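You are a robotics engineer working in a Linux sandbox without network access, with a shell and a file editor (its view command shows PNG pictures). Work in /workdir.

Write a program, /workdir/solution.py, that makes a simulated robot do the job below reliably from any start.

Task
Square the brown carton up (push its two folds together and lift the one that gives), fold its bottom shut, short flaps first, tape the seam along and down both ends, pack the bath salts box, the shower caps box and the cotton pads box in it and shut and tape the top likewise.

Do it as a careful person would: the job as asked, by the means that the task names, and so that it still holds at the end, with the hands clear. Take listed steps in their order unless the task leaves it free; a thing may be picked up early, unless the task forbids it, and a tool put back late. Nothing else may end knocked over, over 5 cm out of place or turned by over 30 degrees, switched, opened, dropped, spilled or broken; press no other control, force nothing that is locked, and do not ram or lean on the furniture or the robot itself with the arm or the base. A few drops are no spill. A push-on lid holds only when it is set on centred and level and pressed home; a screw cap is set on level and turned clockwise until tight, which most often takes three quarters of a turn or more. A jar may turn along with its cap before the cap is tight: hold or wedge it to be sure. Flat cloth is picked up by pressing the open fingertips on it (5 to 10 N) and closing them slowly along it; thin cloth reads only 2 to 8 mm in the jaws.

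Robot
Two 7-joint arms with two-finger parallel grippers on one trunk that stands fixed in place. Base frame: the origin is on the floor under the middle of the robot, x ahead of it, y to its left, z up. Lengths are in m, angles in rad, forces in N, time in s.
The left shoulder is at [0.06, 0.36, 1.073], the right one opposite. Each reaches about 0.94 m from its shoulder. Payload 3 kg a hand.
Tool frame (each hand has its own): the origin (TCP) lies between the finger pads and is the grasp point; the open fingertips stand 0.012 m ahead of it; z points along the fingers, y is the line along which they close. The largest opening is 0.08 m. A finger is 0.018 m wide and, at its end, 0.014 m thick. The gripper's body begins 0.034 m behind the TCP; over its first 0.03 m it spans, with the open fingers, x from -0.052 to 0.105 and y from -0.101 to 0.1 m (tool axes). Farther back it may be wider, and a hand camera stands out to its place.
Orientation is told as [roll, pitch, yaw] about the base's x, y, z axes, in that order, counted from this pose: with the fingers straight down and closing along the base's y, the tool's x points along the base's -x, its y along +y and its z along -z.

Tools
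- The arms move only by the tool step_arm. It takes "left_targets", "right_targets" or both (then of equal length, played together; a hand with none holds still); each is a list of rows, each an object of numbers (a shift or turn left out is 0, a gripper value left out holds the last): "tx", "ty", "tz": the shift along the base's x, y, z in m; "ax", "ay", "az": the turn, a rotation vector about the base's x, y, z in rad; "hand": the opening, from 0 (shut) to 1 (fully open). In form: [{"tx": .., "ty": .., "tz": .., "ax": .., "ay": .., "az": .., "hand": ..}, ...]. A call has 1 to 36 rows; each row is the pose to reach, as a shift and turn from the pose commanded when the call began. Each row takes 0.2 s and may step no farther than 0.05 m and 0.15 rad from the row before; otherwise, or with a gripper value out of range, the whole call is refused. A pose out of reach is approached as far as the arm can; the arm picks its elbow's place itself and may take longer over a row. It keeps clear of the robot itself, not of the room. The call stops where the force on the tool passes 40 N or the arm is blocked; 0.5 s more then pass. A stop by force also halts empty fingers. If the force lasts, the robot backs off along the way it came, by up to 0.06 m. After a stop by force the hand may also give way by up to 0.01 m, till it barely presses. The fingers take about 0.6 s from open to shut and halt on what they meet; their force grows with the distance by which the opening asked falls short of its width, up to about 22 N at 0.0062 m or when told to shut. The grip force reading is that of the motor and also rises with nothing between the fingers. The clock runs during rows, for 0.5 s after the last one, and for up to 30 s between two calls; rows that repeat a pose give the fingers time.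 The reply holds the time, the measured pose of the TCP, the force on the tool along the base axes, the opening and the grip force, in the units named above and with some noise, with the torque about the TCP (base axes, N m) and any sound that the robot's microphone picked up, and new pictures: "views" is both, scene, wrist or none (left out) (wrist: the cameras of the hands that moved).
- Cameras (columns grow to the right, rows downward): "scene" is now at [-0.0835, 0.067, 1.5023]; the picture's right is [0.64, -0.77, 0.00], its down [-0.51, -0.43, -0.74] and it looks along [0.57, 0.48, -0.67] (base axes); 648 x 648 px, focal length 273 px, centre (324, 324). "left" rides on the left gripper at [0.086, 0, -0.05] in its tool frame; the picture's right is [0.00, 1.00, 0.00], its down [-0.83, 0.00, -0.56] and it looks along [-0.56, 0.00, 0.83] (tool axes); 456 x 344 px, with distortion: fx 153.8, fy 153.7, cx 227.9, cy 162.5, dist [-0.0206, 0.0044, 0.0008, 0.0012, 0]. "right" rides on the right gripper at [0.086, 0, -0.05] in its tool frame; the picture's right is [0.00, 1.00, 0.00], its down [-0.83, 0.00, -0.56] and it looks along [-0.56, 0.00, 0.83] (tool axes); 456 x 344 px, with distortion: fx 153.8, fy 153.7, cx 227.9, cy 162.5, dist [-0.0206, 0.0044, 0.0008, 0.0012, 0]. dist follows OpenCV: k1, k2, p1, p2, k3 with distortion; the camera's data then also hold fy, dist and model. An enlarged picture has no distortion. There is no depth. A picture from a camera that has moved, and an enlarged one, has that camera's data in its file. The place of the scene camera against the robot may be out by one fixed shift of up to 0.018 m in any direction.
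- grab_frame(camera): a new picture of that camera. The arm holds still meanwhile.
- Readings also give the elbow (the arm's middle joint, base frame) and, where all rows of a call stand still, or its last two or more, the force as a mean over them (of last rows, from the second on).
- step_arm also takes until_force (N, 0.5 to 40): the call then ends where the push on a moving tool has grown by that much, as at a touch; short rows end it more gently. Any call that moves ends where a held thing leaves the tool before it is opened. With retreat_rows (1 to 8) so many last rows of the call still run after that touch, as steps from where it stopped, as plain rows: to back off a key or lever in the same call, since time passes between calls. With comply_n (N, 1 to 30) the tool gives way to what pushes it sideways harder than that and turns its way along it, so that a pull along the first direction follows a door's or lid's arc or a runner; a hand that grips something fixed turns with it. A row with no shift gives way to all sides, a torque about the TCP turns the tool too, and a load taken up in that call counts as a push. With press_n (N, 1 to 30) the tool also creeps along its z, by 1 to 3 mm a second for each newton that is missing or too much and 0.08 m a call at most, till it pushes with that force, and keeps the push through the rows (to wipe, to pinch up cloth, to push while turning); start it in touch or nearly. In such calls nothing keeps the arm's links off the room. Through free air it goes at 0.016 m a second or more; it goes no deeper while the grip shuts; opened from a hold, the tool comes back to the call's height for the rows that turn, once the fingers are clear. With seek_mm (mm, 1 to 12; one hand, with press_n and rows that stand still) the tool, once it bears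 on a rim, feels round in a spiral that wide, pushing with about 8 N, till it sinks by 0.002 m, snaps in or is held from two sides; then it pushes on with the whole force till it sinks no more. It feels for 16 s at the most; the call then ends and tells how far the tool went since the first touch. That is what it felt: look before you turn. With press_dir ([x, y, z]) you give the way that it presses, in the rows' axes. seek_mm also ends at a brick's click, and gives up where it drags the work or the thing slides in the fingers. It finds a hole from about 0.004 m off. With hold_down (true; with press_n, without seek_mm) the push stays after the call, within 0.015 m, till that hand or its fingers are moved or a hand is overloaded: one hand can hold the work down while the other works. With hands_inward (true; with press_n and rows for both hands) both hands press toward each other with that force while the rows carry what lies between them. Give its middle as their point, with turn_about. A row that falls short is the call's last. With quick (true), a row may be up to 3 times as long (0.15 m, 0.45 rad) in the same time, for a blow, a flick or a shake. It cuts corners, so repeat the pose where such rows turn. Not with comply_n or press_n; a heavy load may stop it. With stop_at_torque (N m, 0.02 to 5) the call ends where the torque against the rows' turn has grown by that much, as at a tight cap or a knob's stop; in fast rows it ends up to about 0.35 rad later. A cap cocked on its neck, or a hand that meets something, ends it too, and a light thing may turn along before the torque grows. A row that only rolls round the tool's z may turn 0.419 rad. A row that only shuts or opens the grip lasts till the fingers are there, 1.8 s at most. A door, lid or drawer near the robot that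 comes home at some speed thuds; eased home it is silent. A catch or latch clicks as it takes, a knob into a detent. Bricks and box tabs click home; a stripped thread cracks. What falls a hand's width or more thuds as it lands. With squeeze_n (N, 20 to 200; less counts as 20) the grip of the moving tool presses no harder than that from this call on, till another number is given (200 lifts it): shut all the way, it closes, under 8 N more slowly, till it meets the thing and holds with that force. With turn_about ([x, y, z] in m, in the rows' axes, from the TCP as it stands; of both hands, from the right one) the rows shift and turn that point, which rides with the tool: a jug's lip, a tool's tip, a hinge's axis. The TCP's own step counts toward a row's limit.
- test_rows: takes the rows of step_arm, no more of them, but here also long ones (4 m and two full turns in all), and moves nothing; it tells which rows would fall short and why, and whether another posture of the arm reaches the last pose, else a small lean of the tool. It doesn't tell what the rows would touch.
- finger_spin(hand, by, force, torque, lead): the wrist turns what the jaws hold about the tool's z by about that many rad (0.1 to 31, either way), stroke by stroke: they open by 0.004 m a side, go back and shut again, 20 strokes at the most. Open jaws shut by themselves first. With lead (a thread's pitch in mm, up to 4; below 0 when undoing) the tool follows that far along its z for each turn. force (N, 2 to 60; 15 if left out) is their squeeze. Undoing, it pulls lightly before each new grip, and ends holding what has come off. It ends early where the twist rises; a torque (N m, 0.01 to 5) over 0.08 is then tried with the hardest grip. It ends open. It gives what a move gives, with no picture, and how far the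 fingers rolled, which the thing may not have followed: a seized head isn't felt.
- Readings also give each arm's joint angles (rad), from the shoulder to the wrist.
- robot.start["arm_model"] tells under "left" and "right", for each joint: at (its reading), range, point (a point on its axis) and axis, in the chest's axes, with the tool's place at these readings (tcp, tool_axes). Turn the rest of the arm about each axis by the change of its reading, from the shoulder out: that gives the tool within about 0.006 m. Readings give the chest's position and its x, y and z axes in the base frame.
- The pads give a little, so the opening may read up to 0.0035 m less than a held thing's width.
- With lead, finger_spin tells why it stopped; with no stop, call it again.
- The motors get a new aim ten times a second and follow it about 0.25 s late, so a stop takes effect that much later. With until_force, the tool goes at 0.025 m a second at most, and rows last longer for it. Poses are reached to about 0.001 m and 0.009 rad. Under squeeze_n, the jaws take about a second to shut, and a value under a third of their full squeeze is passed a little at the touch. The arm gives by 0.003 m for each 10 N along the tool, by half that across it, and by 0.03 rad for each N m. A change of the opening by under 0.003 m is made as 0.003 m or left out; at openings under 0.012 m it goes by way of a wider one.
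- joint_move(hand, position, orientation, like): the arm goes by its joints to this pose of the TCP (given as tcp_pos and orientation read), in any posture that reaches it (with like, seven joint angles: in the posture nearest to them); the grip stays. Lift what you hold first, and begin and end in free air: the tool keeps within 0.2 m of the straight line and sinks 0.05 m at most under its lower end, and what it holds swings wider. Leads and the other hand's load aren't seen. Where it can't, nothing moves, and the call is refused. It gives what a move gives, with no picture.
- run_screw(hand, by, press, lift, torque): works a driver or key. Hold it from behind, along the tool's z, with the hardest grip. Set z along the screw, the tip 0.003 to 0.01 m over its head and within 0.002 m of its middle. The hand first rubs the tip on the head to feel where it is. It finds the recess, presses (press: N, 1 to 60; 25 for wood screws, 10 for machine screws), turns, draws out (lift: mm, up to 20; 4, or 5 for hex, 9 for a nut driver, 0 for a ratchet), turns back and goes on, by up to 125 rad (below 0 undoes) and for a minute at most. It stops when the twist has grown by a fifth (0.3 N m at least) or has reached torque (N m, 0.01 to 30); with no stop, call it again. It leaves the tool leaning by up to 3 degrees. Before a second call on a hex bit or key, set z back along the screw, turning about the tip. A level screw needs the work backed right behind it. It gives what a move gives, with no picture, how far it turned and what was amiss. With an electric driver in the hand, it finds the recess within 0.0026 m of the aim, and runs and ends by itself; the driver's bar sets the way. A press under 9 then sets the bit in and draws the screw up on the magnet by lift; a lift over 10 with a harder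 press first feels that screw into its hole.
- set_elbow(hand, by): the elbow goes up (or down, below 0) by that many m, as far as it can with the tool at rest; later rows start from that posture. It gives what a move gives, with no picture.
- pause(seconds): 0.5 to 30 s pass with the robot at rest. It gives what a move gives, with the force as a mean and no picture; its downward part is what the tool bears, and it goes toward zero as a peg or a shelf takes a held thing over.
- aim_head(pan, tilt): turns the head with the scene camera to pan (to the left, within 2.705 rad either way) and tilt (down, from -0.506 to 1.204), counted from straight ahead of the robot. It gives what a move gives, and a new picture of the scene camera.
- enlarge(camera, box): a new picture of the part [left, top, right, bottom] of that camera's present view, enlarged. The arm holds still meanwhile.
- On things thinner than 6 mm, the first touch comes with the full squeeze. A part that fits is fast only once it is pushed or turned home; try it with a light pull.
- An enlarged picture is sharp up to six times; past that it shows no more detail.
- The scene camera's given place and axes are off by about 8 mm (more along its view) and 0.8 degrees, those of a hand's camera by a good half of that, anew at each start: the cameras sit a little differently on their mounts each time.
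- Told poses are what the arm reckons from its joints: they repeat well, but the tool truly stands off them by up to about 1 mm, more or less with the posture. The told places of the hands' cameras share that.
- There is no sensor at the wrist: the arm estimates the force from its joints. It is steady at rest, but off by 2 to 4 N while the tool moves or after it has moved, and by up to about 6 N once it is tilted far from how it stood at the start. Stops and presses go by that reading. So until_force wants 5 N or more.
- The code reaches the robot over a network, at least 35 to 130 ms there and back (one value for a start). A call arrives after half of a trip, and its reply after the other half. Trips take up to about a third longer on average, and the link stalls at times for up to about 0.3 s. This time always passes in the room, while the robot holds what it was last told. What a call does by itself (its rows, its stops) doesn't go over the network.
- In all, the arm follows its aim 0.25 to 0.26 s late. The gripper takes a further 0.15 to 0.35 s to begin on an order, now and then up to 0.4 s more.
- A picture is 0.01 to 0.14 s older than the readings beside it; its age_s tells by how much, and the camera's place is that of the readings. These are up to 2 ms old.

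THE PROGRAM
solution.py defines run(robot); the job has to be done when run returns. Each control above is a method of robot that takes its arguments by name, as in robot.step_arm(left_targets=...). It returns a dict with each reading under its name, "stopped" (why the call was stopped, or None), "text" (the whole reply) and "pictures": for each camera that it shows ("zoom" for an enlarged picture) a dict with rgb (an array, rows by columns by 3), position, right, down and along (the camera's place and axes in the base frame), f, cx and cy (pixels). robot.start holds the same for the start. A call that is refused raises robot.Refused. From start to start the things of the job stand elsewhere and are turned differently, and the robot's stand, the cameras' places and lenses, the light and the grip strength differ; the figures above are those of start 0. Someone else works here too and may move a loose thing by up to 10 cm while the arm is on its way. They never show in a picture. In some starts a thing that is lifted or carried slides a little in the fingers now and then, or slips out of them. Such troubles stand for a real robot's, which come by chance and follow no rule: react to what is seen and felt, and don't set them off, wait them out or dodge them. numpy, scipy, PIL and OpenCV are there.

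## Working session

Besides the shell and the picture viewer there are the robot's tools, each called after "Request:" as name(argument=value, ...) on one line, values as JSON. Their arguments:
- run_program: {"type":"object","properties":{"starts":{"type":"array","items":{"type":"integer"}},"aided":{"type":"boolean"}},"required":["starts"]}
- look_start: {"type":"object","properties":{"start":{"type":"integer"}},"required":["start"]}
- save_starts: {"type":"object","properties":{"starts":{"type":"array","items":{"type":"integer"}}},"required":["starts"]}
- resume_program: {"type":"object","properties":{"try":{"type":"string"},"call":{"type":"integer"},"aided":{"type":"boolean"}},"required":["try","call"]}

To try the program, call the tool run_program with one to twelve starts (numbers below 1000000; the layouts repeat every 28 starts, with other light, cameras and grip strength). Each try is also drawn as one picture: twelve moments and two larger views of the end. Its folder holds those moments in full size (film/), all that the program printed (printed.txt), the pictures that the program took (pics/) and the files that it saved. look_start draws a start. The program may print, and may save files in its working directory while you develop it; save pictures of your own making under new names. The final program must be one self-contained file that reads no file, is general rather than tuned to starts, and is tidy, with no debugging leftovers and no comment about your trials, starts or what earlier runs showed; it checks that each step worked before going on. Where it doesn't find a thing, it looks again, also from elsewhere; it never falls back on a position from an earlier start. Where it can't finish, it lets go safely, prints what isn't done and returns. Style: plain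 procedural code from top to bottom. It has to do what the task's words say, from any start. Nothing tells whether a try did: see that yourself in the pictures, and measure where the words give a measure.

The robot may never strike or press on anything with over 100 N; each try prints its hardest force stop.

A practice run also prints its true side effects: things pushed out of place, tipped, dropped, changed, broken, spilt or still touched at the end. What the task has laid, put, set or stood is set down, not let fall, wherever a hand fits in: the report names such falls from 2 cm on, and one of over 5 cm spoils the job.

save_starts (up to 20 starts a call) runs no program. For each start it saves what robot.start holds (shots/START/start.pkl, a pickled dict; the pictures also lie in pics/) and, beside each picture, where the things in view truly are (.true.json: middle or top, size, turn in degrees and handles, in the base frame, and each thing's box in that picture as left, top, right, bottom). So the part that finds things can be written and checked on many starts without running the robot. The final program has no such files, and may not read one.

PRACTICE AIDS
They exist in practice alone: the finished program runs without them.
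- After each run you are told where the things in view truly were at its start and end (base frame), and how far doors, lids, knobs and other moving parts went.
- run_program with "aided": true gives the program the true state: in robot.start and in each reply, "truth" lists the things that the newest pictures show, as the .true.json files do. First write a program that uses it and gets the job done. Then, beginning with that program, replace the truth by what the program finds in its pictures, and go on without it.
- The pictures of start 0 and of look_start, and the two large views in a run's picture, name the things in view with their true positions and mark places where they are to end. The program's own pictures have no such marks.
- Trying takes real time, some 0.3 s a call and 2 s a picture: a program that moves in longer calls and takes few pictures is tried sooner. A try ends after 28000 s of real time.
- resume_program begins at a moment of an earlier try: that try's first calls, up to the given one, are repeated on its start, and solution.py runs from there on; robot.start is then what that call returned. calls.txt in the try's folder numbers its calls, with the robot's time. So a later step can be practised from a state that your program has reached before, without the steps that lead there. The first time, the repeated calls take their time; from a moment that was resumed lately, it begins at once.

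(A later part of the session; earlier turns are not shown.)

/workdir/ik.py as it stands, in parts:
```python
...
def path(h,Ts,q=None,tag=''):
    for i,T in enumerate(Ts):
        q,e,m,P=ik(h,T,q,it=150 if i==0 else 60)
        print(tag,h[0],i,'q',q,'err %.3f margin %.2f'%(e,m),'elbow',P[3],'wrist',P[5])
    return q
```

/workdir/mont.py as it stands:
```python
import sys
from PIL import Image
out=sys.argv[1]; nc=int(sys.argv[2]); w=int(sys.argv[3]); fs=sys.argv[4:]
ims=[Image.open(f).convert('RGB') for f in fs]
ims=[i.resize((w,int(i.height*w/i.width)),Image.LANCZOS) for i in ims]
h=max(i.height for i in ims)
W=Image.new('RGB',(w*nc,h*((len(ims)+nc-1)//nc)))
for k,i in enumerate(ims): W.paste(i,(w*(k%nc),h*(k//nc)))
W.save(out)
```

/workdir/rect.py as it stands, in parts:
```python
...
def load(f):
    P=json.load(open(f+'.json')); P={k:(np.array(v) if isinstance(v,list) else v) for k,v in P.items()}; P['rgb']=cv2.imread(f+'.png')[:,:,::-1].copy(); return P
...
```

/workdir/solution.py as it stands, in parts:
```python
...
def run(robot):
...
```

Request:
run_program(starts=[195,197,198,199,200,201,202,203,204,205,206,207])

```text
start 195: the program ran to its end; ended at 697 s after 330 calls; force stops 0; side effects: none; picture: runs/142_start195/film.png
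truly, at the start (base frame, m): bath salts box middle [0.531, 0.281, 0.762], turned 95.0 degrees; brown carton inside top [0.578, 0.11, 0.811], turned -75.0 degrees; shower caps box middle [0.59, 0.505, 0.753], turned -15.0 degrees; cotton pads box middle [0.418, 0.32, 0.764], turned 135.0 degrees; brown carton back wall middle [0.654, -0.015, 0.748], turned to 178.0 degrees (shut 90.0, open 0.0); brown carton back top flap middle [0.735, 0.006, 0.748], turned to 0.0 degrees (shut 90.0, open 0.0); brown carton back bottom flap middle [0.573, -0.036, 0.748], turned to 0.0 degrees (shut 90.0, open 0.0); red tape gun middle [0.758, -0.242, 0.766], turned 25.0 degrees; brown carton front top flap middle [0.7, 0.141, 0.739], turned to 0.0 degrees (shut 90.0, open 0.0); brown carton left wall middle [0.61, 0.154, 0.745], turned to 2.0 degrees (shut 90.0, open 0.0); brown carton front bottom flap middle [0.538, 0.099, 0.739], turned to 0.0 degrees (shut 90.0, open 0.0); brown carton left top flap middle [0.687, 0.174, 0.745], turned to 0.0 degrees (shut 90.0, open 0.0); brown carton left bottom flap middle [0.533, 0.134, 0.745], turned to 0.0 degrees (shut 90.0, open 0.0); leaflet middle [0.993, 0.145, 0.87], turned -75.0 degrees
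truly, at the end (base frame, m): brown carton middle [0.612, 0.095, 0.787], turned 176.0 degrees; bath salts box middle [0.666, 0.161, 0.769], turned 175.0 degrees; shower caps box middle [0.664, 0.153, 0.81], turned -5.0 degrees; cotton pads box middle [0.566, 0.169, 0.771], turned -5.0 degrees; red tape gun middle [0.755, -0.239, 0.766], turned 24.0 degrees; brown carton right top flap middle [0.543, 0.173, 0.832], turned to 90.0 degrees (shut 90.0, open 0.0); brown carton front top flap middle [0.615, 0.13, 0.835], turned to 90.3 degrees (shut 90.0, open 0.0)
truly, parts that move: brown carton back wall turns from 90 (shut) to 0 (open) degrees: 178 at the start, 46.9 to 178 on the way, 92.7 at the end; brown carton back top flap turns from 90 (shut) to 0 (open) degrees: 0 at the start, -88.6 to 90.3 on the way, 90.3 at the end; brown carton back bottom flap turns from 90 (shut) to 0 (open) degrees: 0 at the start, 0 to 90.5 on the way, 90 at the end; brown carton front top flap turns from 90 (shut) to 0 (open) degrees: 0 at the start, -88 to 90.3 on the way, 90.3 at the end; brown carton left wall turns from 90 (shut) to 0 (open) degrees: 2 at the start, 2 to 133.1 on the way, 87.3 at the end; brown carton front bottom flap turns from 90 (shut) to 0 (open) degrees: 0 at the start, -0.3 to 90.5 on the way, 90 at the end; brown carton left top flap turns from 90 (shut) to 0 (open) degrees: 0 at the start, 0 to 93.2 on the way, 90 at the end; brown carton left bottom flap turns from 90 (shut) to 0 (open) degrees: 0 at the start, 0 to 157 on the way, 89.7 at the end
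The carton is packed, and taped at the bottom and the top.

start 197: the program ran to its end; ended at 798 s after 390 calls; force stops 0; side effects: none; picture: runs/142_start197/film.png
truly, at the start (base frame, m): bath salts box middle [0.505, -0.058, 0.761], turned -35.0 degrees; brown carton inside top [0.631, -0.212, 0.81], turned -94.0 degrees; shower caps box middle [0.567, 0.11, 0.752], turned 177.0 degrees; cotton pads box middle [0.749, -0.025, 0.763], turned -42.0 degrees; brown carton back bottom flap middle [0.58, -0.349, 0.747], turned to 0.0 degrees (shut 90.0, open 0.0); brown carton front bottom flap middle [0.589, -0.209, 0.738], turned to 0.0 degrees (shut 90.0, open 0.0); brown carton left bottom flap middle [0.595, -0.174, 0.744], turned to 0.0 degrees (shut 90.0, open 0.0); brown carton back wall middle [0.664, -0.354, 0.747], turned to 178.0 degrees (shut 90.0, open 0.0); brown carton left wall middle [0.675, -0.179, 0.744], turned to 2.0 degrees (shut 90.0, open 0.0); brown carton back top flap middle [0.748, -0.359, 0.747], turned to 0.0 degrees (shut 90.0, open 0.0); brown carton front top flap middle [0.756, -0.219, 0.738], turned to 0.0 degrees (shut 90.0, open 0.0); brown carton left top flap middle [0.755, -0.184, 0.744], turned to 0.0 degrees (shut 90.0, open 0.0); red tape gun middle [0.549, -0.617, 0.765], turned -11.0 degrees
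truly, at the end (base frame, m): brown carton middle [0.632, -0.068, 0.786], turned -180.0 degrees; bath salts box middle [0.681, 0.0, 0.768], turned -1.0 degrees; shower caps box middle [0.68, 0.009, 0.809], turned 178.0 degrees; cotton pads box middle [0.585, -0.001, 0.77], turned 179.0 degrees; red tape gun middle [0.551, -0.614, 0.765], turned -11.0 degrees; brown carton back top flap middle [0.625, 0.04, 0.834], turned to 90.3 degrees (shut 90.0, open 0.0); brown carton back wall middle [0.625, 0.076, 0.786], turned to 92.7 degrees (shut 90.0, open 0.0); brown carton front top flap middle [0.632, -0.032, 0.834], turned to 90.3 degrees (shut 90.0, open 0.0)
truly, parts that move: brown carton back bottom flap turns from 90 (shut) to 0 (open) degrees: 0 at the start, 0 to 90.5 on the way, 90 at the end; brown carton front bottom flap turns from 90 (shut) to 0 (open) degrees: 0 at the start, -0.2 to 90.3 on the way, 90 at the end; brown carton left bottom flap turns from 90 (shut) to 0 (open) degrees: 0 at the start, 0 to 155.5 on the way, 89.7 at the end; brown carton back wall turns from 90 (shut) to 0 (open) degrees: 178 at the start, 46.2 to 178 on the way, 92.7 at the end; brown carton left wall turns from 90 (shut) to 0 (open) degrees: 2 at the start, 2 to 133.8 on the way, 87.3 at the end; brown carton back top flap turns from 90 (shut) to 0 (open) degrees: 0 at the start, -88.8 to 90.3 on the way, 90.3 at the end; brown carton front top flap turns from 90 (shut) to 0 (open) degrees: 0 at the start, -68 to 90.4 on the way, 90.3 at the end; brown carton left top flap turns from 90 (shut) to 0 (open) degrees: 0 at the start, 0 to 93.3 on the way, 89.9 at the end
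The carton is packed, and taped at the bottom and the top.

start 198: the program ran to its end; ended at 822 s after 379 calls; force stops 0; side effects: none; picture: runs/142_start198/film.png
truly, at the start (base frame, m): brown carton middle [0.577, -0.24, 0.743], turned -95.0 degrees; bath salts box middle [0.841, -0.176, 0.767], turned -87.0 degrees; brown carton inside top [0.536, -0.237, 0.815], turned -95.0 degrees; shower caps box middle [0.742, -0.002, 0.758], turned 63.0 degrees; cotton pads box middle [0.752, -0.13, 0.769], turned 44.0 degrees; brown carton back bottom flap middle [0.482, -0.372, 0.752], turned to 0.0 degrees (shut 90.0, open 0.0); brown carton back wall middle [0.565, -0.38, 0.752], turned to 178.0 degrees (shut 90.0, open 0.0); brown carton back top flap middle [0.649, -0.387, 0.752], turned to 0.0 degrees (shut 90.0, open 0.0); brown carton front bottom flap middle [0.494, -0.233, 0.743], turned to 0.0 degrees (shut 90.0, open 0.0); brown carton left bottom flap middle [0.501, -0.198, 0.75], turned to 0.0 degrees (shut 90.0, open 0.0); brown carton left wall middle [0.581, -0.205, 0.75], turned to 2.0 degrees (shut 90.0, open 0.0); brown carton front top flap middle [0.661, -0.248, 0.743], turned to 0.0 degrees (shut 90.0, open 0.0); brown carton left top flap middle [0.66, -0.212, 0.75], turned to 0.0 degrees (shut 90.0, open 0.0); red tape gun middle [0.721, -0.742, 0.771], turned 9.0 degrees
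truly, at the end (base frame, m): brown carton middle [0.625, -0.014, 0.792], turned 2.0 degrees; bath salts box middle [0.682, -0.087, 0.774], turned 2.0 degrees; shower caps box middle [0.68, -0.08, 0.815], turned -178.0 degrees; cotton pads box middle [0.582, -0.092, 0.776], turned -179.0 degrees; brown carton front top flap middle [0.627, -0.05, 0.84], turned to 90.3 degrees (shut 90.0, open 0.0)
truly, parts that move: brown carton back bottom flap turns from 90 (shut) to 0 (open) degrees: 0 at the start, 0 to 90.4 on the way, 90 at the end; brown carton back wall turns from 90 (shut) to 0 (open) degrees: 178 at the start, 46.6 to 178 on the way, 91.4 at the end; brown carton back top flap turns from 90 (shut) to 0 (open) degrees: 0 at the start, -88.7 to 90.2 on the way, 90.1 at the end; brown carton front bottom flap turns from 90 (shut) to 0 (open) degrees: 0 at the start, -0.2 to 90.6 on the way, 90 at the end; brown carton left bottom flap turns from 90 (shut) to 0 (open) degrees: 0 at the start, 0 to 156.5 on the way, 89.7 at the end; brown carton left wall turns from 90 (shut) to 0 (open) degrees: 2 at the start, 2 to 133.4 on the way, 88.6 at the end; brown carton front top flap turns from 90 (shut) to 0 (open) degrees: 0 at the start, -88.4 to 90.3 on the way, 90.3 at the end; brown carton left top flap turns from 90 (shut) to 0 (open) degrees: 0 at the start, 0 to 116.4 on the way, 90 at the end
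The carton is packed, and taped at the bottom and the top.

start 199: the program ran to its end; ended at 883 s after 458 calls; force stops 1, the hardest at 40 N; side effects: none; picture: runs/142_start199/film.png
truly, at the start (base frame, m): brown carton middle [0.627, -0.075, 0.751], turned -92.0 degrees; bath salts box middle [0.613, 0.128, 0.774], turned 106.0 degrees; brown carton inside top [0.585, -0.074, 0.822], turned -92.0 degrees; shower caps box middle [0.505, 0.155, 0.765], turned -8.0 degrees; cotton pads box middle [0.668, 0.26, 0.776], turned 45.0 degrees; brown carton back wall middle [0.621, -0.215, 0.76], turned to 178.0 degrees (shut 90.0, open 0.0); brown carton back top flap middle [0.705, -0.218, 0.76], turned to 0.0 degrees (shut 90.0, open 0.0); brown carton back bottom flap middle [0.537, -0.212, 0.76], turned to 0.0 degrees (shut 90.0, open 0.0); brown carton front top flap middle [0.711, -0.078, 0.751], turned to 0.0 degrees (shut 90.0, open 0.0); brown carton left wall middle [0.628, -0.04, 0.757], turned to 2.0 degrees (shut 90.0, open 0.0); brown carton left top flap middle [0.708, -0.043, 0.757], turned to 0.0 degrees (shut 90.0, open 0.0); brown carton front bottom flap middle [0.543, -0.072, 0.751], turned to 0.0 degrees (shut 90.0, open 0.0); brown carton left bottom flap middle [0.548, -0.037, 0.757], turned to 0.0 degrees (shut 90.0, open 0.0); red tape gun middle [0.656, -0.463, 0.778], turned 8.0 degrees; leaflet middle [0.992, -0.16, 0.882], turned -92.0 degrees
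truly, at the end (base frame, m): brown carton middle [0.632, -0.07, 0.799], turned 180.0 degrees; shower caps box middle [0.681, -0.005, 0.822], turned 0.0 degrees; cotton pads box middle [0.582, -0.002, 0.783], turned -179.0 degrees; red tape gun middle [0.655, -0.45, 0.778], turned 3.0 degrees; brown carton back top flap middle [0.626, 0.038, 0.847], turned to 90.3 degrees (shut 90.0, open 0.0); brown carton back wall middle [0.627, 0.073, 0.799], turned to 92.7 degrees (shut 90.0, open 0.0); brown carton front top flap middle [0.632, -0.035, 0.847], turned to 90.3 degrees (shut 90.0, open 0.0)
truly, parts that move: brown carton back wall turns from 90 (shut) to 0 (open) degrees: 178 at the start, 47.2 to 178 on the way, 92.7 at the end; brown carton back top flap turns from 90 (shut) to 0 (open) degrees: 0 at the start, -87.1 to 90.3 on the way, 90.3 at the end; brown carton back bottom flap turns from 90 (shut) to 0 (open) degrees: 0 at the start, 0 to 90.4 on the way, 90 at the end; brown carton front top flap turns from 90 (shut) to 0 (open) degrees: 0 at the start, -65.6 to 90.3 on the way, 90.3 at the end; brown carton left wall turns from 90 (shut) to 0 (open) degrees: 2 at the start, 2 to 132.8 on the way, 87.3 at the end; brown carton left top flap turns from 90 (shut) to 0 (open) degrees: 0 at the start, 0 to 93 on the way, 90 at the end; brown carton front bottom flap turns from 90 (shut) to 0 (open) degrees: 0 at the start, -0.3 to 90.4 on the way, 90 at the end; brown carton left bottom flap turns from 90 (shut) to 0 (open) degrees: 0 at the start, 0 to 153.2 on the way, 89.7 at the end
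The carton is packed, and taped at the bottom and the top.

start 200: the program ran to its end; ended at 828 s after 412 calls; force stops 1, the hardest at 40 N; side effects: none; picture: runs/142_start200/film.png
truly, at the start (base frame, m): bath salts box middle [0.608, -0.108, 0.767], turned -98.0 degrees; brown carton inside top [0.637, -0.318, 0.816], turned -115.0 degrees; shower caps box middle [0.728, -0.003, 0.758], turned 4.0 degrees; cotton pads box middle [0.849, -0.218, 0.769], turned 169.0 degrees; brown carton back bottom flap middle [0.539, -0.427, 0.753], turned to 0.0 degrees (shut 90.0, open 0.0); brown carton right bottom flap middle [0.528, -0.46, 0.746], turned to -0.0 degrees (shut 90.0, open 0.0); brown carton back wall middle [0.615, -0.463, 0.753], turned to 178.0 degrees (shut 90.0, open 0.0); brown carton front bottom flap middle [0.599, -0.3, 0.744], turned to 0.0 degrees (shut 90.0, open 0.0); brown carton back top flap middle [0.691, -0.498, 0.753], turned to 0.0 degrees (shut 90.0, open 0.0); brown carton left bottom flap middle [0.617, -0.27, 0.75], turned to 0.0 degrees (shut 90.0, open 0.0); brown carton left wall middle [0.69, -0.304, 0.75], turned to 2.0 degrees (shut 90.0, open 0.0); red tape gun middle [0.611, -0.705, 0.771], turned -10.0 degrees; brown carton left top flap middle [0.762, -0.338, 0.75], turned to 0.0 degrees (shut 90.0, open 0.0)
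truly, at the end (base frame, m): brown carton middle [0.61, -0.048, 0.792], turned 6.0 degrees; bath salts box middle [0.671, -0.118, 0.774], turned 4.0 degrees; shower caps box middle [0.668, -0.11, 0.815], turned 6.0 degrees; cotton pads box middle [0.572, -0.128, 0.776], turned 5.0 degrees; brown carton front top flap middle [0.614, -0.084, 0.84], turned to 90.3 degrees (shut 90.0, open 0.0); brown carton left top flap middle [0.548, -0.126, 0.836], turned to 90.0 degrees (shut 90.0, open 0.0)
truly, parts that move: brown carton back bottom flap turns from 90 (shut) to 0 (open) degrees: 0 at the start, 0 to 90.3 on the way, 90 at the end; brown carton right bottom flap turns from 90 (shut) to 0 (open) degrees: -0 at the start, -0 to 155.5 on the way, 89.7 at the end; brown carton back wall turns from 90 (shut) to 0 (open) degrees: 178 at the start, 46.7 to 178 on the way, 91.7 at the end; brown carton front bottom flap turns from 90 (shut) to 0 (open) degrees: 0 at the start, -0.2 to 90.5 on the way, 90 at the end; brown carton back top flap turns from 90 (shut) to 0 (open) degrees: 0 at the start, -85.3 to 90.3 on the way, 90.3 at the end; brown carton left bottom flap turns from 90 (shut) to 0 (open) degrees: 0 at the start, 0 to 154 on the way, 89.7 at the end; brown carton left wall turns from 90 (shut) to 0 (open) degrees: 2 at the start, 2 to 133.3 on the way, 88.3 at the end; brown carton left top flap turns from 90 (shut) to 0 (open) degrees: 0 at the start, 0 to 116.5 on the way, 90 at the end
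The carton is packed, and taped at the bottom and the top.

start 201: the program ran to its end; ended at 762 s after 371 calls; force stops 0; side effects: none; picture: runs/142_start201/film.png
truly, at the start (base frame, m): brown carton middle [0.583, -0.253, 0.75], turned -103.0 degrees; bath salts box middle [0.8, -0.073, 0.774], turned -89.0 degrees; brown carton inside top [0.542, -0.243, 0.822], turned -103.0 degrees; shower caps box middle [0.667, -0.117, 0.765], turned 164.0 degrees; cotton pads box middle [0.704, 0.033, 0.776], turned 29.0 degrees; brown carton back wall middle [0.551, -0.389, 0.759], turned to 178.0 degrees (shut 90.0, open 0.0); brown carton back bottom flap middle [0.469, -0.37, 0.759], turned to 0.0 degrees (shut 90.0, open 0.0); brown carton back top flap middle [0.633, -0.408, 0.759], turned to 0.0 degrees (shut 90.0, open 0.0); brown carton front bottom flap middle [0.502, -0.233, 0.75], turned to 0.0 degrees (shut 90.0, open 0.0); brown carton left wall middle [0.591, -0.218, 0.757], turned to 2.0 degrees (shut 90.0, open 0.0); brown carton front top flap middle [0.665, -0.272, 0.75], turned to 0.0 degrees (shut 90.0, open 0.0); brown carton left bottom flap middle [0.513, -0.2, 0.757], turned to 0.0 degrees (shut 90.0, open 0.0); brown carton left top flap middle [0.669, -0.237, 0.757], turned to 0.0 degrees (shut 90.0, open 0.0)
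truly, at the end (base frame, m): brown carton middle [0.601, -0.068, 0.798], turned 8.0 degrees; shower caps box middle [0.666, -0.13, 0.822], turned -172.0 degrees; cotton pads box middle [0.57, -0.147, 0.783], turned -174.0 degrees; brown carton front top flap middle [0.606, -0.103, 0.846], turned to 90.3 degrees (shut 90.0, open 0.0); brown carton left top flap middle [0.543, -0.146, 0.843], turned to 90.0 degrees (shut 90.0, open 0.0)
truly, parts that move: brown carton back wall turns from 90 (shut) to 0 (open) degrees: 178 at the start, 46.8 to 178 on the way, 92.8 at the end; brown carton back bottom flap turns from 90 (shut) to 0 (open) degrees: 0 at the start, 0 to 90.3 on the way, 90 at the end; brown carton back top flap turns from 90 (shut) to 0 (open) degrees: 0 at the start, -88.8 to 90.3 on the way, 90.3 at the end; brown carton front bottom flap turns from 90 (shut) to 0 (open) degrees: 0 at the start, -0.2 to 90.4 on the way, 90 at the end; brown carton left wall turns from 90 (shut) to 0 (open) degrees: 2 at the start, 2 to 133.2 on the way, 87.2 at the end; brown carton front top flap turns from 90 (shut) to 0 (open) degrees: 0 at the start, -88.1 to 90.3 on the way, 90.3 at the end; brown carton left bottom flap turns from 90 (shut) to 0 (open) degrees: 0 at the start, 0 to 152.9 on the way, 89.7 at the end; brown carton left top flap turns from 90 (shut) to 0 (open) degrees: 0 at the start, 0 to 116.5 on the way, 90 at the end
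The carton is packed, and taped at the bottom and the top.

start 202: the program ran to its end; ended at 738 s after 354 calls; force stops 0; side effects: none; picture: runs/142_start202/film.png
truly, at the start (base frame, m): brown carton middle [0.694, 0.019, 0.751], turned -92.0 degrees; bath salts box middle [0.562, 0.199, 0.774], turned 38.0 degrees; brown carton inside top [0.651, 0.02, 0.823], turned -92.0 degrees; shower caps box middle [0.512, 0.308, 0.765], turned -162.0 degrees; cotton pads box middle [0.621, 0.327, 0.776], turned -157.0 degrees; brown carton back bottom flap middle [0.605, -0.119, 0.76], turned to 0.0 degrees (shut 90.0, open 0.0); brown carton front bottom flap middle [0.61, 0.021, 0.751], turned to 0.0 degrees (shut 90.0, open 0.0); brown carton left bottom flap middle [0.615, 0.056, 0.758], turned to 0.0 degrees (shut 90.0, open 0.0); brown carton back wall middle [0.689, -0.121, 0.76], turned to 178.0 degrees (shut 90.0, open 0.0); brown carton left wall middle [0.695, 0.054, 0.758], turned to 2.0 degrees (shut 90.0, open 0.0); brown carton back top flap middle [0.773, -0.124, 0.76], turned to 0.0 degrees (shut 90.0, open 0.0); brown carton front top flap middle [0.777, 0.016, 0.751], turned to 0.0 degrees (shut 90.0, open 0.0); brown carton left top flap middle [0.775, 0.051, 0.758], turned to 0.0 degrees (shut 90.0, open 0.0); red tape gun middle [0.699, -0.334, 0.778], turned 11.0 degrees
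truly, at the end (base frame, m): brown carton middle [0.628, 0.019, 0.799], turned -180.0 degrees; bath salts box middle [0.679, 0.09, 0.782], turned 1.0 degrees; shower caps box middle [0.676, 0.098, 0.823], turned 180.0 degrees; cotton pads box middle [0.582, 0.089, 0.784], turned 1.0 degrees; red tape gun middle [0.698, -0.331, 0.778], turned 12.0 degrees; brown carton back top flap middle [0.621, 0.127, 0.847], turned to 90.3 degrees (shut 90.0, open 0.0); brown carton front top flap middle [0.628, 0.054, 0.847], turned to 90.3 degrees (shut 90.0, open 0.0)
truly, parts that move: brown carton back bottom flap turns from 90 (shut) to 0 (open) degrees: 0 at the start, 0 to 90.4 on the way, 90 at the end; brown carton front bottom flap turns from 90 (shut) to 0 (open) degrees: 0 at the start, -0.3 to 90.5 on the way, 90 at the end; brown carton left bottom flap turns from 90 (shut) to 0 (open) degrees: 0 at the start, 0 to 157 on the way, 89.7 at the end; brown carton back wall turns from 90 (shut) to 0 (open) degrees: 178 at the start, 46.7 to 178 on the way, 92.7 at the end; brown carton left wall turns from 90 (shut) to 0 (open) degrees: 2 at the start, 2 to 133.3 on the way, 87.3 at the end; brown carton back top flap turns from 90 (shut) to 0 (open) degrees: 0 at the start, -88.5 to 90.3 on the way, 90.3 at the end; brown carton front top flap turns from 90 (shut) to 0 (open) degrees: 0 at the start, -67.5 to 90.3 on the way, 90.3 at the end; brown carton left top flap turns from 90 (shut) to 0 (open) degrees: 0 at the start, 0 to 93.1 on the way, 90 at the end
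The carton is packed, and taped at the bottom and the top.

start 203: the program ran to its end; ended at 720 s after 347 calls; force stops 0; side effects: none; picture: runs/142_start203/film.png
truly, at the start (base frame, m): bath salts box middle [0.763, 0.105, 0.772], turned -169.0 degrees; brown carton inside top [0.618, -0.178, 0.821], turned -128.0 degrees; shower caps box middle [0.54, 0.036, 0.763], turned -78.0 degrees; cotton pads box middle [0.686, -0.024, 0.774], turned -30.0 degrees; brown carton right bottom flap middle [0.48, -0.291, 0.751], turned to -0.0 degrees (shut 90.0, open 0.0); brown carton back bottom flap middle [0.499, -0.261, 0.758], turned to 0.0 degrees (shut 90.0, open 0.0); brown carton back wall middle [0.564, -0.314, 0.758], turned to 178.0 degrees (shut 90.0, open 0.0); brown carton left bottom flap middle [0.611, -0.127, 0.755], turned to 0.0 degrees (shut 90.0, open 0.0); brown carton front bottom flap middle [0.586, -0.152, 0.749], turned to 0.0 degrees (shut 90.0, open 0.0); brown carton back top flap middle [0.63, -0.366, 0.758], turned to 0.0 degrees (shut 90.0, open 0.0); brown carton left wall middle [0.673, -0.177, 0.755], turned to 2.0 degrees (shut 90.0, open 0.0); brown carton front top flap middle [0.717, -0.256, 0.749], turned to 0.0 degrees (shut 90.0, open 0.0)
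truly, at the end (base frame, m): brown carton middle [0.633, -0.07, 0.797], turned 179.0 degrees; bath salts box middle [0.682, -0.005, 0.779], turned 176.0 degrees; shower caps box middle [0.683, -0.01, 0.82], turned -1.0 degrees; cotton pads box middle [0.584, -0.001, 0.781], turned 178.0 degrees; brown carton back top flap middle [0.629, 0.038, 0.845], turned to 90.3 degrees (shut 90.0, open 0.0); brown carton front top flap middle [0.633, -0.035, 0.845], turned to 90.3 degrees (shut 90.0, open 0.0)
truly, parts that move: brown carton right bottom flap turns from 90 (shut) to 0 (open) degrees: -0 at the start, -0 to 160.7 on the way, 89.7 at the end; brown carton back bottom flap turns from 90 (shut) to 0 (open) degrees: 0 at the start, 0 to 90.5 on the way, 90 at the end; brown carton back wall turns from 90 (shut) to 0 (open) degrees: 178 at the start, 46.9 to 178 on the way, 92.7 at the end; brown carton left bottom flap turns from 90 (shut) to 0 (open) degrees: 0 at the start, 0 to 150.7 on the way, 89.7 at the end; brown carton front bottom flap turns from 90 (shut) to 0 (open) degrees: 0 at the start, -0.3 to 90.4 on the way, 90 at the end; brown carton back top flap turns from 90 (shut) to 0 (open) degrees: 0 at the start, -86.6 to 90.3 on the way, 90.3 at the end; brown carton left wall turns from 90 (shut) to 0 (open) degrees: 2 at the start, 2 to 133.1 on the way, 87.3 at the end; brown carton front top flap turns from 90 (shut) to 0 (open) degrees: 0 at the start, -64.8 to 90.3 on the way, 90.3 at the end
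The carton is packed, and taped at the bottom and the top.

start 204: the program ran to its end; ended at 769 s after 366 calls; force stops 0; side effects: none; picture: runs/142_start204/film.png
truly, at the start (base frame, m): bath salts box middle [0.598, 0.003, 0.76], turned -121.0 degrees; brown carton inside top [0.62, -0.155, 0.809], turned -124.0 degrees; shower caps box middle [0.844, 0.06, 0.751], turned -168.0 degrees; cotton pads box middle [0.717, 0.088, 0.762], turned 147.0 degrees; brown carton back top flap middle [0.645, -0.342, 0.746], turned to 0.0 degrees (shut 90.0, open 0.0); brown carton back wall middle [0.576, -0.295, 0.746], turned to 178.0 degrees (shut 90.0, open 0.0); brown carton back bottom flap middle [0.507, -0.248, 0.746], turned to 0.0 degrees (shut 90.0, open 0.0); brown carton front top flap middle [0.724, -0.226, 0.737], turned to 0.0 degrees (shut 90.0, open 0.0); brown carton left top flap middle [0.741, -0.195, 0.744], turned to 0.0 degrees (shut 90.0, open 0.0); brown carton left wall middle [0.674, -0.15, 0.744], turned to 2.0 degrees (shut 90.0, open 0.0); brown carton front bottom flap middle [0.585, -0.132, 0.737], turned to 0.0 degrees (shut 90.0, open 0.0); leaflet middle [0.902, -0.255, 0.868], turned -96.0 degrees; brown carton left bottom flap middle [0.608, -0.105, 0.744], turned to 0.0 degrees (shut 90.0, open 0.0); red tape gun middle [0.661, -0.599, 0.764], turned 5.0 degrees
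truly, at the end (base frame, m): brown carton middle [0.634, -0.069, 0.785], turned -180.0 degrees; bath salts box middle [0.683, 0.001, 0.768], turned -179.0 degrees; shower caps box middle [0.682, -0.008, 0.809], turned 180.0 degrees; cotton pads box middle [0.588, 0.0, 0.77], turned 3.0 degrees; red tape gun middle [0.659, -0.596, 0.764], turned 5.0 degrees; brown carton back top flap middle [0.627, 0.039, 0.833], turned to 90.3 degrees (shut 90.0, open 0.0); brown carton back wall middle [0.627, 0.074, 0.785], turned to 92.7 degrees (shut 90.0, open 0.0); brown carton front top flap middle [0.634, -0.033, 0.833], turned to 90.3 degrees (shut 90.0, open 0.0)
truly, parts that move: brown carton back top flap turns from 90 (shut) to 0 (open) degrees: 0 at the start, -88.5 to 90.3 on the way, 90.3 at the end; brown carton back wall turns from 90 (shut) to 0 (open) degrees: 178 at the start, 47.2 to 178 on the way, 92.7 at the end; brown carton back bottom flap turns from 90 (shut) to 0 (open) degrees: 0 at the start, 0 to 90.4 on the way, 90 at the end; brown carton front top flap turns from 90 (shut) to 0 (open) degrees: 0 at the start, -66.7 to 90.3 on the way, 90.3 at the end; brown carton left top flap turns from 90 (shut) to 0 (open) degrees: 0 at the start, 0 to 93.2 on the way, 90 at the end; brown carton left wall turns from 90 (shut) to 0 (open) degrees: 2 at the start, 2 to 132.8 on the way, 87.3 at the end; brown carton front bottom flap turns from 90 (shut) to 0 (open) degrees: 0 at the start, -0.1 to 90.3 on the way, 90 at the end; brown carton left bottom flap turns from 90 (shut) to 0 (open) degrees: 0 at the start, 0 to 155.3 on the way, 89.7 at the end
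The carton is packed, and taped at the bottom and the top.

start 205: the program ran to its end; ended at 738 s after 345 calls; force stops 0; side effects: none; picture: runs/142_start205/film.png
truly, at the start (base frame, m): bath salts box middle [0.504, 0.248, 0.763], turned -14.0 degrees; brown carton inside top [0.679, 0.119, 0.812], turned -85.0 degrees; shower caps box middle [0.565, 0.379, 0.754], turned 73.0 degrees; cotton pads box middle [0.725, 0.338, 0.765], turned -99.0 degrees; brown carton back bottom flap middle [0.649, -0.024, 0.749], turned to 0.0 degrees (shut 90.0, open 0.0); brown carton front bottom flap middle [0.637, 0.115, 0.74], turned to 0.0 degrees (shut 90.0, open 0.0); brown carton left bottom flap middle [0.638, 0.151, 0.746], turned to 0.0 degrees (shut 90.0, open 0.0); brown carton back wall middle [0.733, -0.017, 0.749], turned to 178.0 degrees (shut 90.0, open 0.0); brown carton left wall middle [0.718, 0.157, 0.746], turned to 2.0 degrees (shut 90.0, open 0.0); brown carton back top flap middle [0.816, -0.01, 0.749], turned to 0.0 degrees (shut 90.0, open 0.0)
truly, at the end (base frame, m): brown carton middle [0.619, 0.052, 0.788], turned 179.0 degrees; bath salts box middle [0.672, 0.121, 0.77], turned -1.0 degrees; shower caps box middle [0.669, 0.127, 0.811], turned 178.0 degrees; cotton pads box middle [0.573, 0.122, 0.772], turned 177.0 degrees; red tape gun middle [0.739, -0.297, 0.767], turned 34.0 degrees; brown carton back top flap middle [0.615, 0.16, 0.836], turned to 90.3 degrees (shut 90.0, open 0.0); brown carton right top flap middle [0.546, 0.127, 0.832], turned to 90.0 degrees (shut 90.0, open 0.0); brown carton front top flap middle [0.62, 0.088, 0.836], turned to 90.3 degrees (shut 90.0, open 0.0)
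truly, parts that move: brown carton back bottom flap turns from 90 (shut) to 0 (open) degrees: 0 at the start, 0 to 90.5 on the way, 90 at the end; brown carton front bottom flap turns from 90 (shut) to 0 (open) degrees: 0 at the start, 0 to 90.5 on the way, 90 at the end; brown carton left bottom flap turns from 90 (shut) to 0 (open) degrees: 0 at the start, 0 to 155 on the way, 89.7 at the end; brown carton back wall turns from 90 (shut) to 0 (open) degrees: 178 at the start, 46.2 to 178 on the way, 92.7 at the end; brown carton left wall turns from 90 (shut) to 0 (open) degrees: 2 at the start, 2 to 133.8 on the way, 87.3 at the end; brown carton back top flap turns from 90 (shut) to 0 (open) degrees: 0 at the start, -88.7 to 90.3 on the way, 90.3 at the end; brown carton left top flap turns from 90 (shut) to 0 (open) degrees: 0 at the start, 0 to 93.2 on the way, 90 at the end; brown carton front top flap turns from 90 (shut) to 0 (open) degrees: 0 at the start, -66.5 to 90.3 on the way, 90.3 at the end
The carton is packed, and taped at the bottom and the top.

start 206: the program ran to its end; ended at 717 s after 353 calls; force stops 0; side effects: none; picture: runs/142_start206/film.png
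truly, at the start (base frame, m): brown carton middle [0.609, -0.102, 0.748], turned -110.0 degrees; bath salts box middle [0.546, 0.114, 0.771], turned -6.0 degrees; brown carton inside top [0.569, -0.088, 0.82], turned -110.0 degrees; shower caps box middle [0.7, 0.113, 0.762], turned 104.0 degrees; cotton pads box middle [0.467, -0.004, 0.773], turned -143.0 degrees; brown carton back top flap middle [0.64, -0.262, 0.757], turned to 0.0 degrees (shut 90.0, open 0.0); brown carton back wall middle [0.561, -0.233, 0.757], turned to 178.0 degrees (shut 90.0, open 0.0); brown carton back bottom flap middle [0.482, -0.205, 0.757], turned to 0.0 degrees (shut 90.0, open 0.0); brown carton front top flap middle [0.687, -0.13, 0.748], turned to 0.0 degrees (shut 90.0, open 0.0); red tape gun middle [0.66, -0.457, 0.775], turned 25.0 degrees; brown carton left top flap middle [0.696, -0.096, 0.754], turned to 0.0 degrees (shut 90.0, open 0.0); brown carton left wall middle [0.62, -0.069, 0.754], turned to 2.0 degrees (shut 90.0, open 0.0); brown carton front bottom flap middle [0.53, -0.073, 0.748], turned to 0.0 degrees (shut 90.0, open 0.0); brown carton left bottom flap middle [0.545, -0.042, 0.754], turned to 0.0 degrees (shut 90.0, open 0.0); leaflet middle [0.995, -0.166, 0.879], turned -87.0 degrees
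truly, at the end (base frame, m): brown carton middle [0.633, -0.069, 0.796], turned 180.0 degrees; bath salts box middle [0.683, 0.0, 0.778], turned -1.0 degrees; shower caps box middle [0.682, 0.007, 0.819], turned 180.0 degrees; cotton pads box middle [0.585, 0.0, 0.78], turned -1.0 degrees; red tape gun middle [0.663, -0.456, 0.775], turned 27.0 degrees; brown carton back top flap middle [0.628, 0.039, 0.844], turned to 90.3 degrees (shut 90.0, open 0.0); brown carton back wall middle [0.628, 0.075, 0.796], turned to 92.7 degrees (shut 90.0, open 0.0)
truly, parts that move: brown carton back top flap turns from 90 (shut) to 0 (open) degrees: 0 at the start, -88 to 90.3 on the way, 90.3 at the end; brown carton back wall turns from 90 (shut) to 0 (open) degrees: 178 at the start, 47.3 to 178 on the way, 92.7 at the end; brown carton back bottom flap turns from 90 (shut) to 0 (open) degrees: 0 at the start, 0 to 90.4 on the way, 90 at the end; brown carton front top flap turns from 90 (shut) to 0 (open) degrees: 0 at the start, -68.5 to 90.3 on the way, 90.3 at the end; brown carton left top flap turns from 90 (shut) to 0 (open) degrees: 0 at the start, 0 to 93.3 on the way, 90 at the end; brown carton left wall turns from 90 (shut) to 0 (open) degrees: 2 at the start, 2 to 132.7 on the way, 87.3 at the end; brown carton front bottom flap turns from 90 (shut) to 0 (open) degrees: 0 at the start, 0 to 90.5 on the way, 90 at the end; brown carton left bottom flap turns from 90 (shut) to 0 (open) degrees: 0 at the start, 0 to 156.6 on the way, 89.7 at the end
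The carton is packed, and taped at the bottom and the top.

start 207: the program ran to its end; ended at 924 s after 427 calls; force stops 0; side effects: none; picture: runs/142_start207/film.png
truly, at the start (base frame, m): bath salts box middle [0.608, -0.138, 0.768], turned 16.0 degrees; brown carton inside top [0.656, -0.31, 0.817], turned -135.0 degrees; shower caps box middle [0.623, -0.012, 0.759], turned 57.0 degrees; cotton pads box middle [0.763, -0.087, 0.77], turned -67.0 degrees; brown carton right wall middle [0.562, -0.464, 0.747], turned to 2.0 degrees (shut 90.0, open 0.0); brown carton right bottom flap middle [0.506, -0.407, 0.747], turned to -0.0 degrees (shut 90.0, open 0.0); brown carton back wall middle [0.587, -0.439, 0.754], turned to 178.0 degrees (shut 90.0, open 0.0); brown carton back bottom flap middle [0.528, -0.38, 0.754], turned to 0.0 degrees (shut 90.0, open 0.0); brown carton back top flap middle [0.647, -0.498, 0.754], turned to 0.0 degrees (shut 90.0, open 0.0); red tape gun middle [0.588, -0.716, 0.772], turned 13.0 degrees; brown carton front bottom flap middle [0.626, -0.28, 0.745], turned to 0.0 degrees (shut 90.0, open 0.0); brown carton left wall middle [0.71, -0.315, 0.751], turned to 2.0 degrees (shut 90.0, open 0.0); brown carton left bottom flap middle [0.654, -0.258, 0.751], turned to 0.0 degrees (shut 90.0, open 0.0); brown carton left top flap middle [0.767, -0.371, 0.751], turned to 0.0 degrees (shut 90.0, open 0.0)
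truly, at the end (base frame, m): brown carton middle [0.617, -0.015, 0.793], turned 4.0 degrees; shower caps box middle [0.677, -0.08, 0.816], turned 4.0 degrees; cotton pads box middle [0.58, -0.095, 0.777], turned -179.0 degrees; brown carton front top flap middle [0.62, -0.05, 0.841], turned to 90.3 degrees (shut 90.0, open 0.0); red tape gun middle [0.588, -0.716, 0.772], turned 13.0 degrees
truly, parts that move: brown carton right wall turns from 90 (shut) to 0 (open) degrees: 2 at the start, 2 to 90.3 on the way, 87.6 at the end; brown carton right bottom flap turns from 90 (shut) to 0 (open) degrees: -0 at the start, -0 to 155.2 on the way, 89.7 at the end; brown carton back wall turns from 90 (shut) to 0 (open) degrees: 178 at the start, 46.8 to 178 on the way, 92.4 at the end; brown carton back bottom flap turns from 90 (shut) to 0 (open) degrees: 0 at the start, 0 to 90.4 on the way, 90 at the end; brown carton back top flap turns from 90 (shut) to 0 (open) degrees: 0 at the start, -88.8 to 90.3 on the way, 90.3 at the end; brown carton front bottom flap turns from 90 (shut) to 0 (open) degrees: 0 at the start, -0.1 to 90.6 on the way, 90 at the end; brown carton left wall turns from 90 (shut) to 0 (open) degrees: 2 at the start, 2 to 133.2 on the way, 87.6 at the end; brown carton left bottom flap turns from 90 (shut) to 0 (open) degrees: 0 at the start, 0 to 158.3 on the way, 89.7 at the end
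The carton is packed, and taped at the bottom and the top.
```

```bash
cd /workdir; grep -no "DV\.\|[a-z]*_stand[a-z_]*\|imwrite\|open(" solution.py | tr '\n' ' '; cmp solution.py runs/142_start207/solution.py && echo same
python3 - <<'E'
import glob,os,subprocess
n=lambda p:int(os.path.basename(p).split('_')[0])
bots,tops,first,packs=[],[],[],[]
import json,numpy as np
for d in sorted(glob.glob('runs/142_start*')):
    P=sorted(glob.glob(d+'/pics/*.png'))
    lefts=[p for p in P if p.endswith('_left.png') and n(p)>100 and not any(n(q)==n(p)+1 for q in P)]
    def seam(p):
        j=json.load(open(p[:-3]+'json')); a=np.array(j['along']); o=np.array(j['position']); t=(0.87-o[2])/a[2]
        return abs((o+a*t)[1])<0.2 and abs(324/j['f']*t-0.165)<0.025
    Z=[p for p in P if p.endswith('_zoom.png') and seam(p)]
    bots.append([p for p in Z if n(p)<n(lefts[0])-20][-1]); tops.append(Z[-1]); first.append(lefts[0]); packs.append(lefts[-1])
subprocess.run(['python3','mont.py','pics/m.png','12','130',*bots,*first,*packs,*tops])
E
python3 odd.py runs/142_start* | sed -E 's/ L\(.*//; s/ after [0-9]+//; s/:[0-9]+//; s/runs.142_start/\n/' | tr -s ' ' | tr '\n' ',' | sed 's/,,/\n/g'
```

```text
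1220:draw_standing_gun 1262:draw_standing_gun 1264:draw_standing_gun same
,195
197, 69 x9 withdraw, 86 x5 pick_box, 97 x2 pick_box, 189 x1 roll_to, 267 x3 pick_box, 271 x1 pick_box, 275 x1 put_in, 360 x1 roll_to, 362 x1 roll_to
198, 63 x1 withdraw, 82 x10 withdraw, 97 x1 after None, 99 x1 after None, 102 x1 centre_blank, 104 x1 centre_blank, 200 x1 roll_to
199, 138 x11 withdraw, 153 x1 take_handle, 161 x1 take_handle, 170 x5 grip_handle, 181 x7 lay_strip, 258 x2 withdraw, 284 x4 pick_box, 290 x1 put_in, 352 x12 withdraw, 367 x9 after None, 384 x3 take_handle, 391 x1 take_handle, 397 x2 grip_handle, 400 x1 grip_handle, 402 x5 grip_handle, 413 x4 grip_handle, 439 x1 roll_to
200, 68 x10 withdraw, 183 x1 roll_to, 203 x4 put_gun_down, 219 x7 put_gun_down, 259 x1 pick_box, 261 x6 pick_box, 384 x1 roll_to
201, 50 x1 park_box, 57 x4 withdraw, 80 x9 withdraw
202, 158 x1 roll_to, 236 x3 pick_box, 240 x1 pick_box, 244 x1 put_in, 325 x1 roll_to
203, 328 x1 roll_to
204, 70 x9 withdraw
205, 160 x1 roll_to
206, 64 x1 park_box, 71 x4 withdraw, 168 x1 roll_to
207, 68 x9 withdraw, 156 x2 fold_long_flaps, 167 x41 withdraw, 236 x3 roll_to, 397 x2 roll_to,Traceback (most recent call last):
  File "<stdin>", line 12, in <module>
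IndexError: list index out of range
```

View /workdir/pics/m.png

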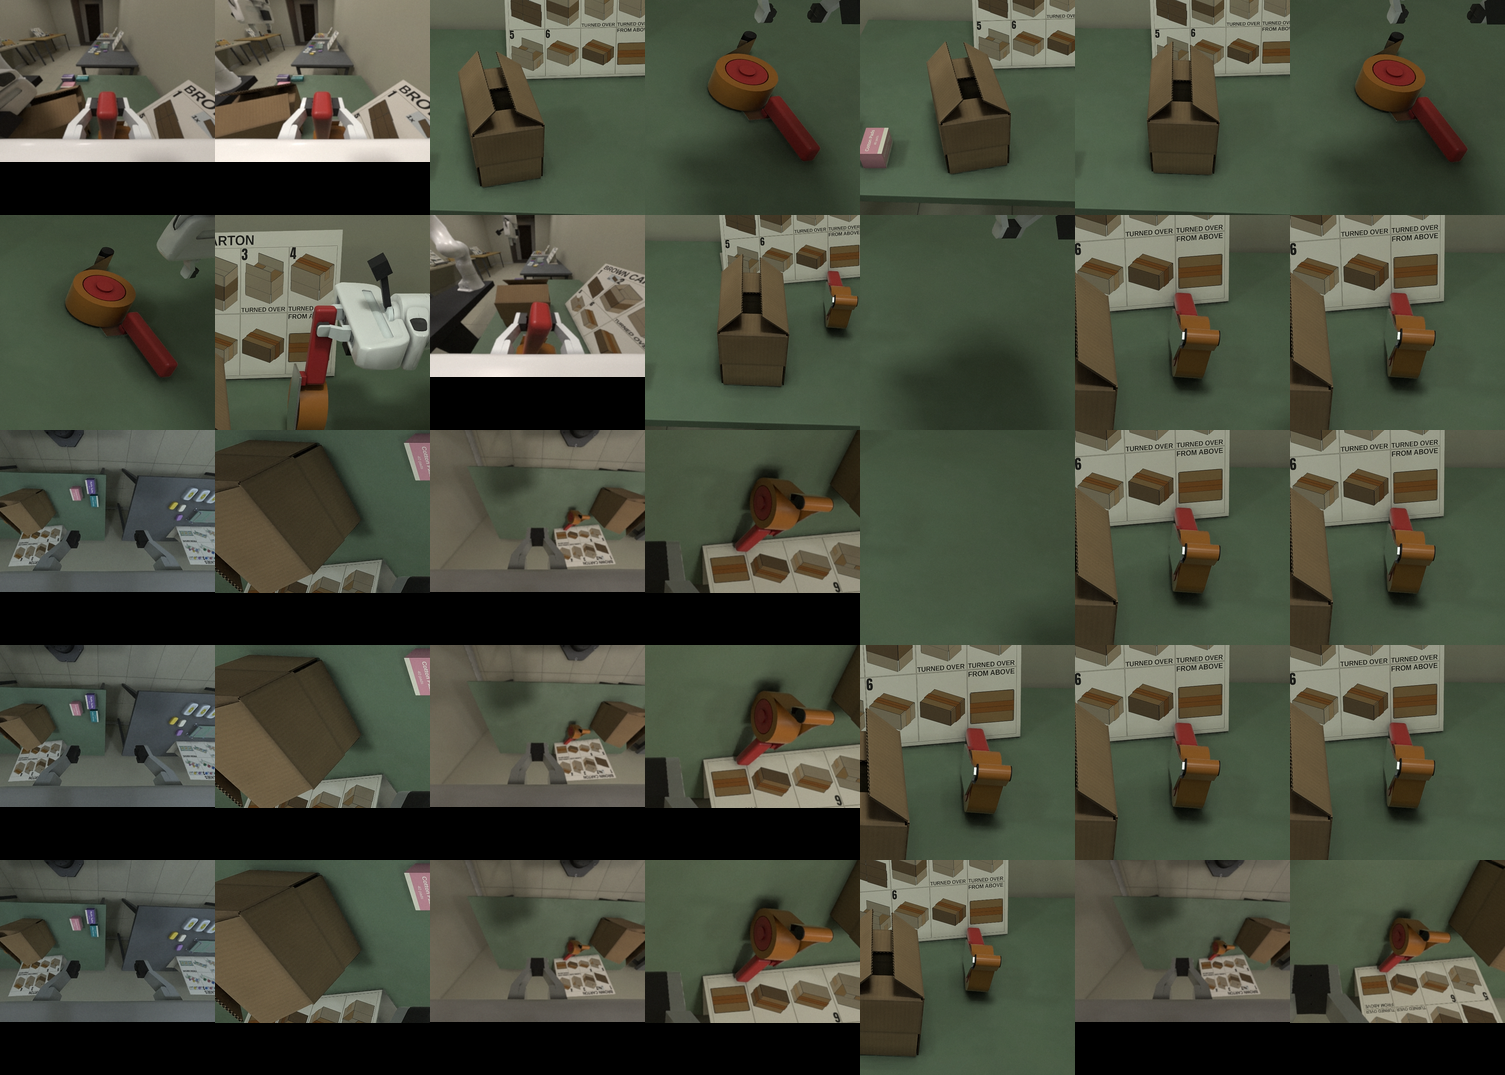

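```bash
cd /workdir && cmp solution.py solution_141.py && echo same && cat ends.sh && cat mont.py && ls -d */ | head -50 && ls -dt tries/* 2>/dev/null | head -20
```

```text
same
#!/bin/bash
# montage of the last seam picture of each try of a run
python3 mont.py pics/m.png 4 300 $(for d in runs/$1_start*; do ls $d/pics/*_zoom.png | tail -2 | head -1; done)
import sys
from PIL import Image
out=sys.argv[1]; nc=int(sys.argv[2]); w=int(sys.argv[3]); fs=sys.argv[4:]
ims=[Image.open(f).convert('RGB') for f in fs]
ims=[i.resize((w,int(i.height*w/i.width)),Image.LANCZOS) for i in ims]
h=max(i.height for i in ims)
W=Image.new('RGB',(w*nc,h*((len(ims)+nc-1)//nc)))
for k,i in enumerate(ims): W.paste(i,(w*(k%nc),h*(k//nc)))
W.save(out)
pics/
runs/
shots/
src/
src_066/
src_087/
src_098/
src_102/
src_110/
src_115/
src_131/
src_139/
src_141/
start0/
```

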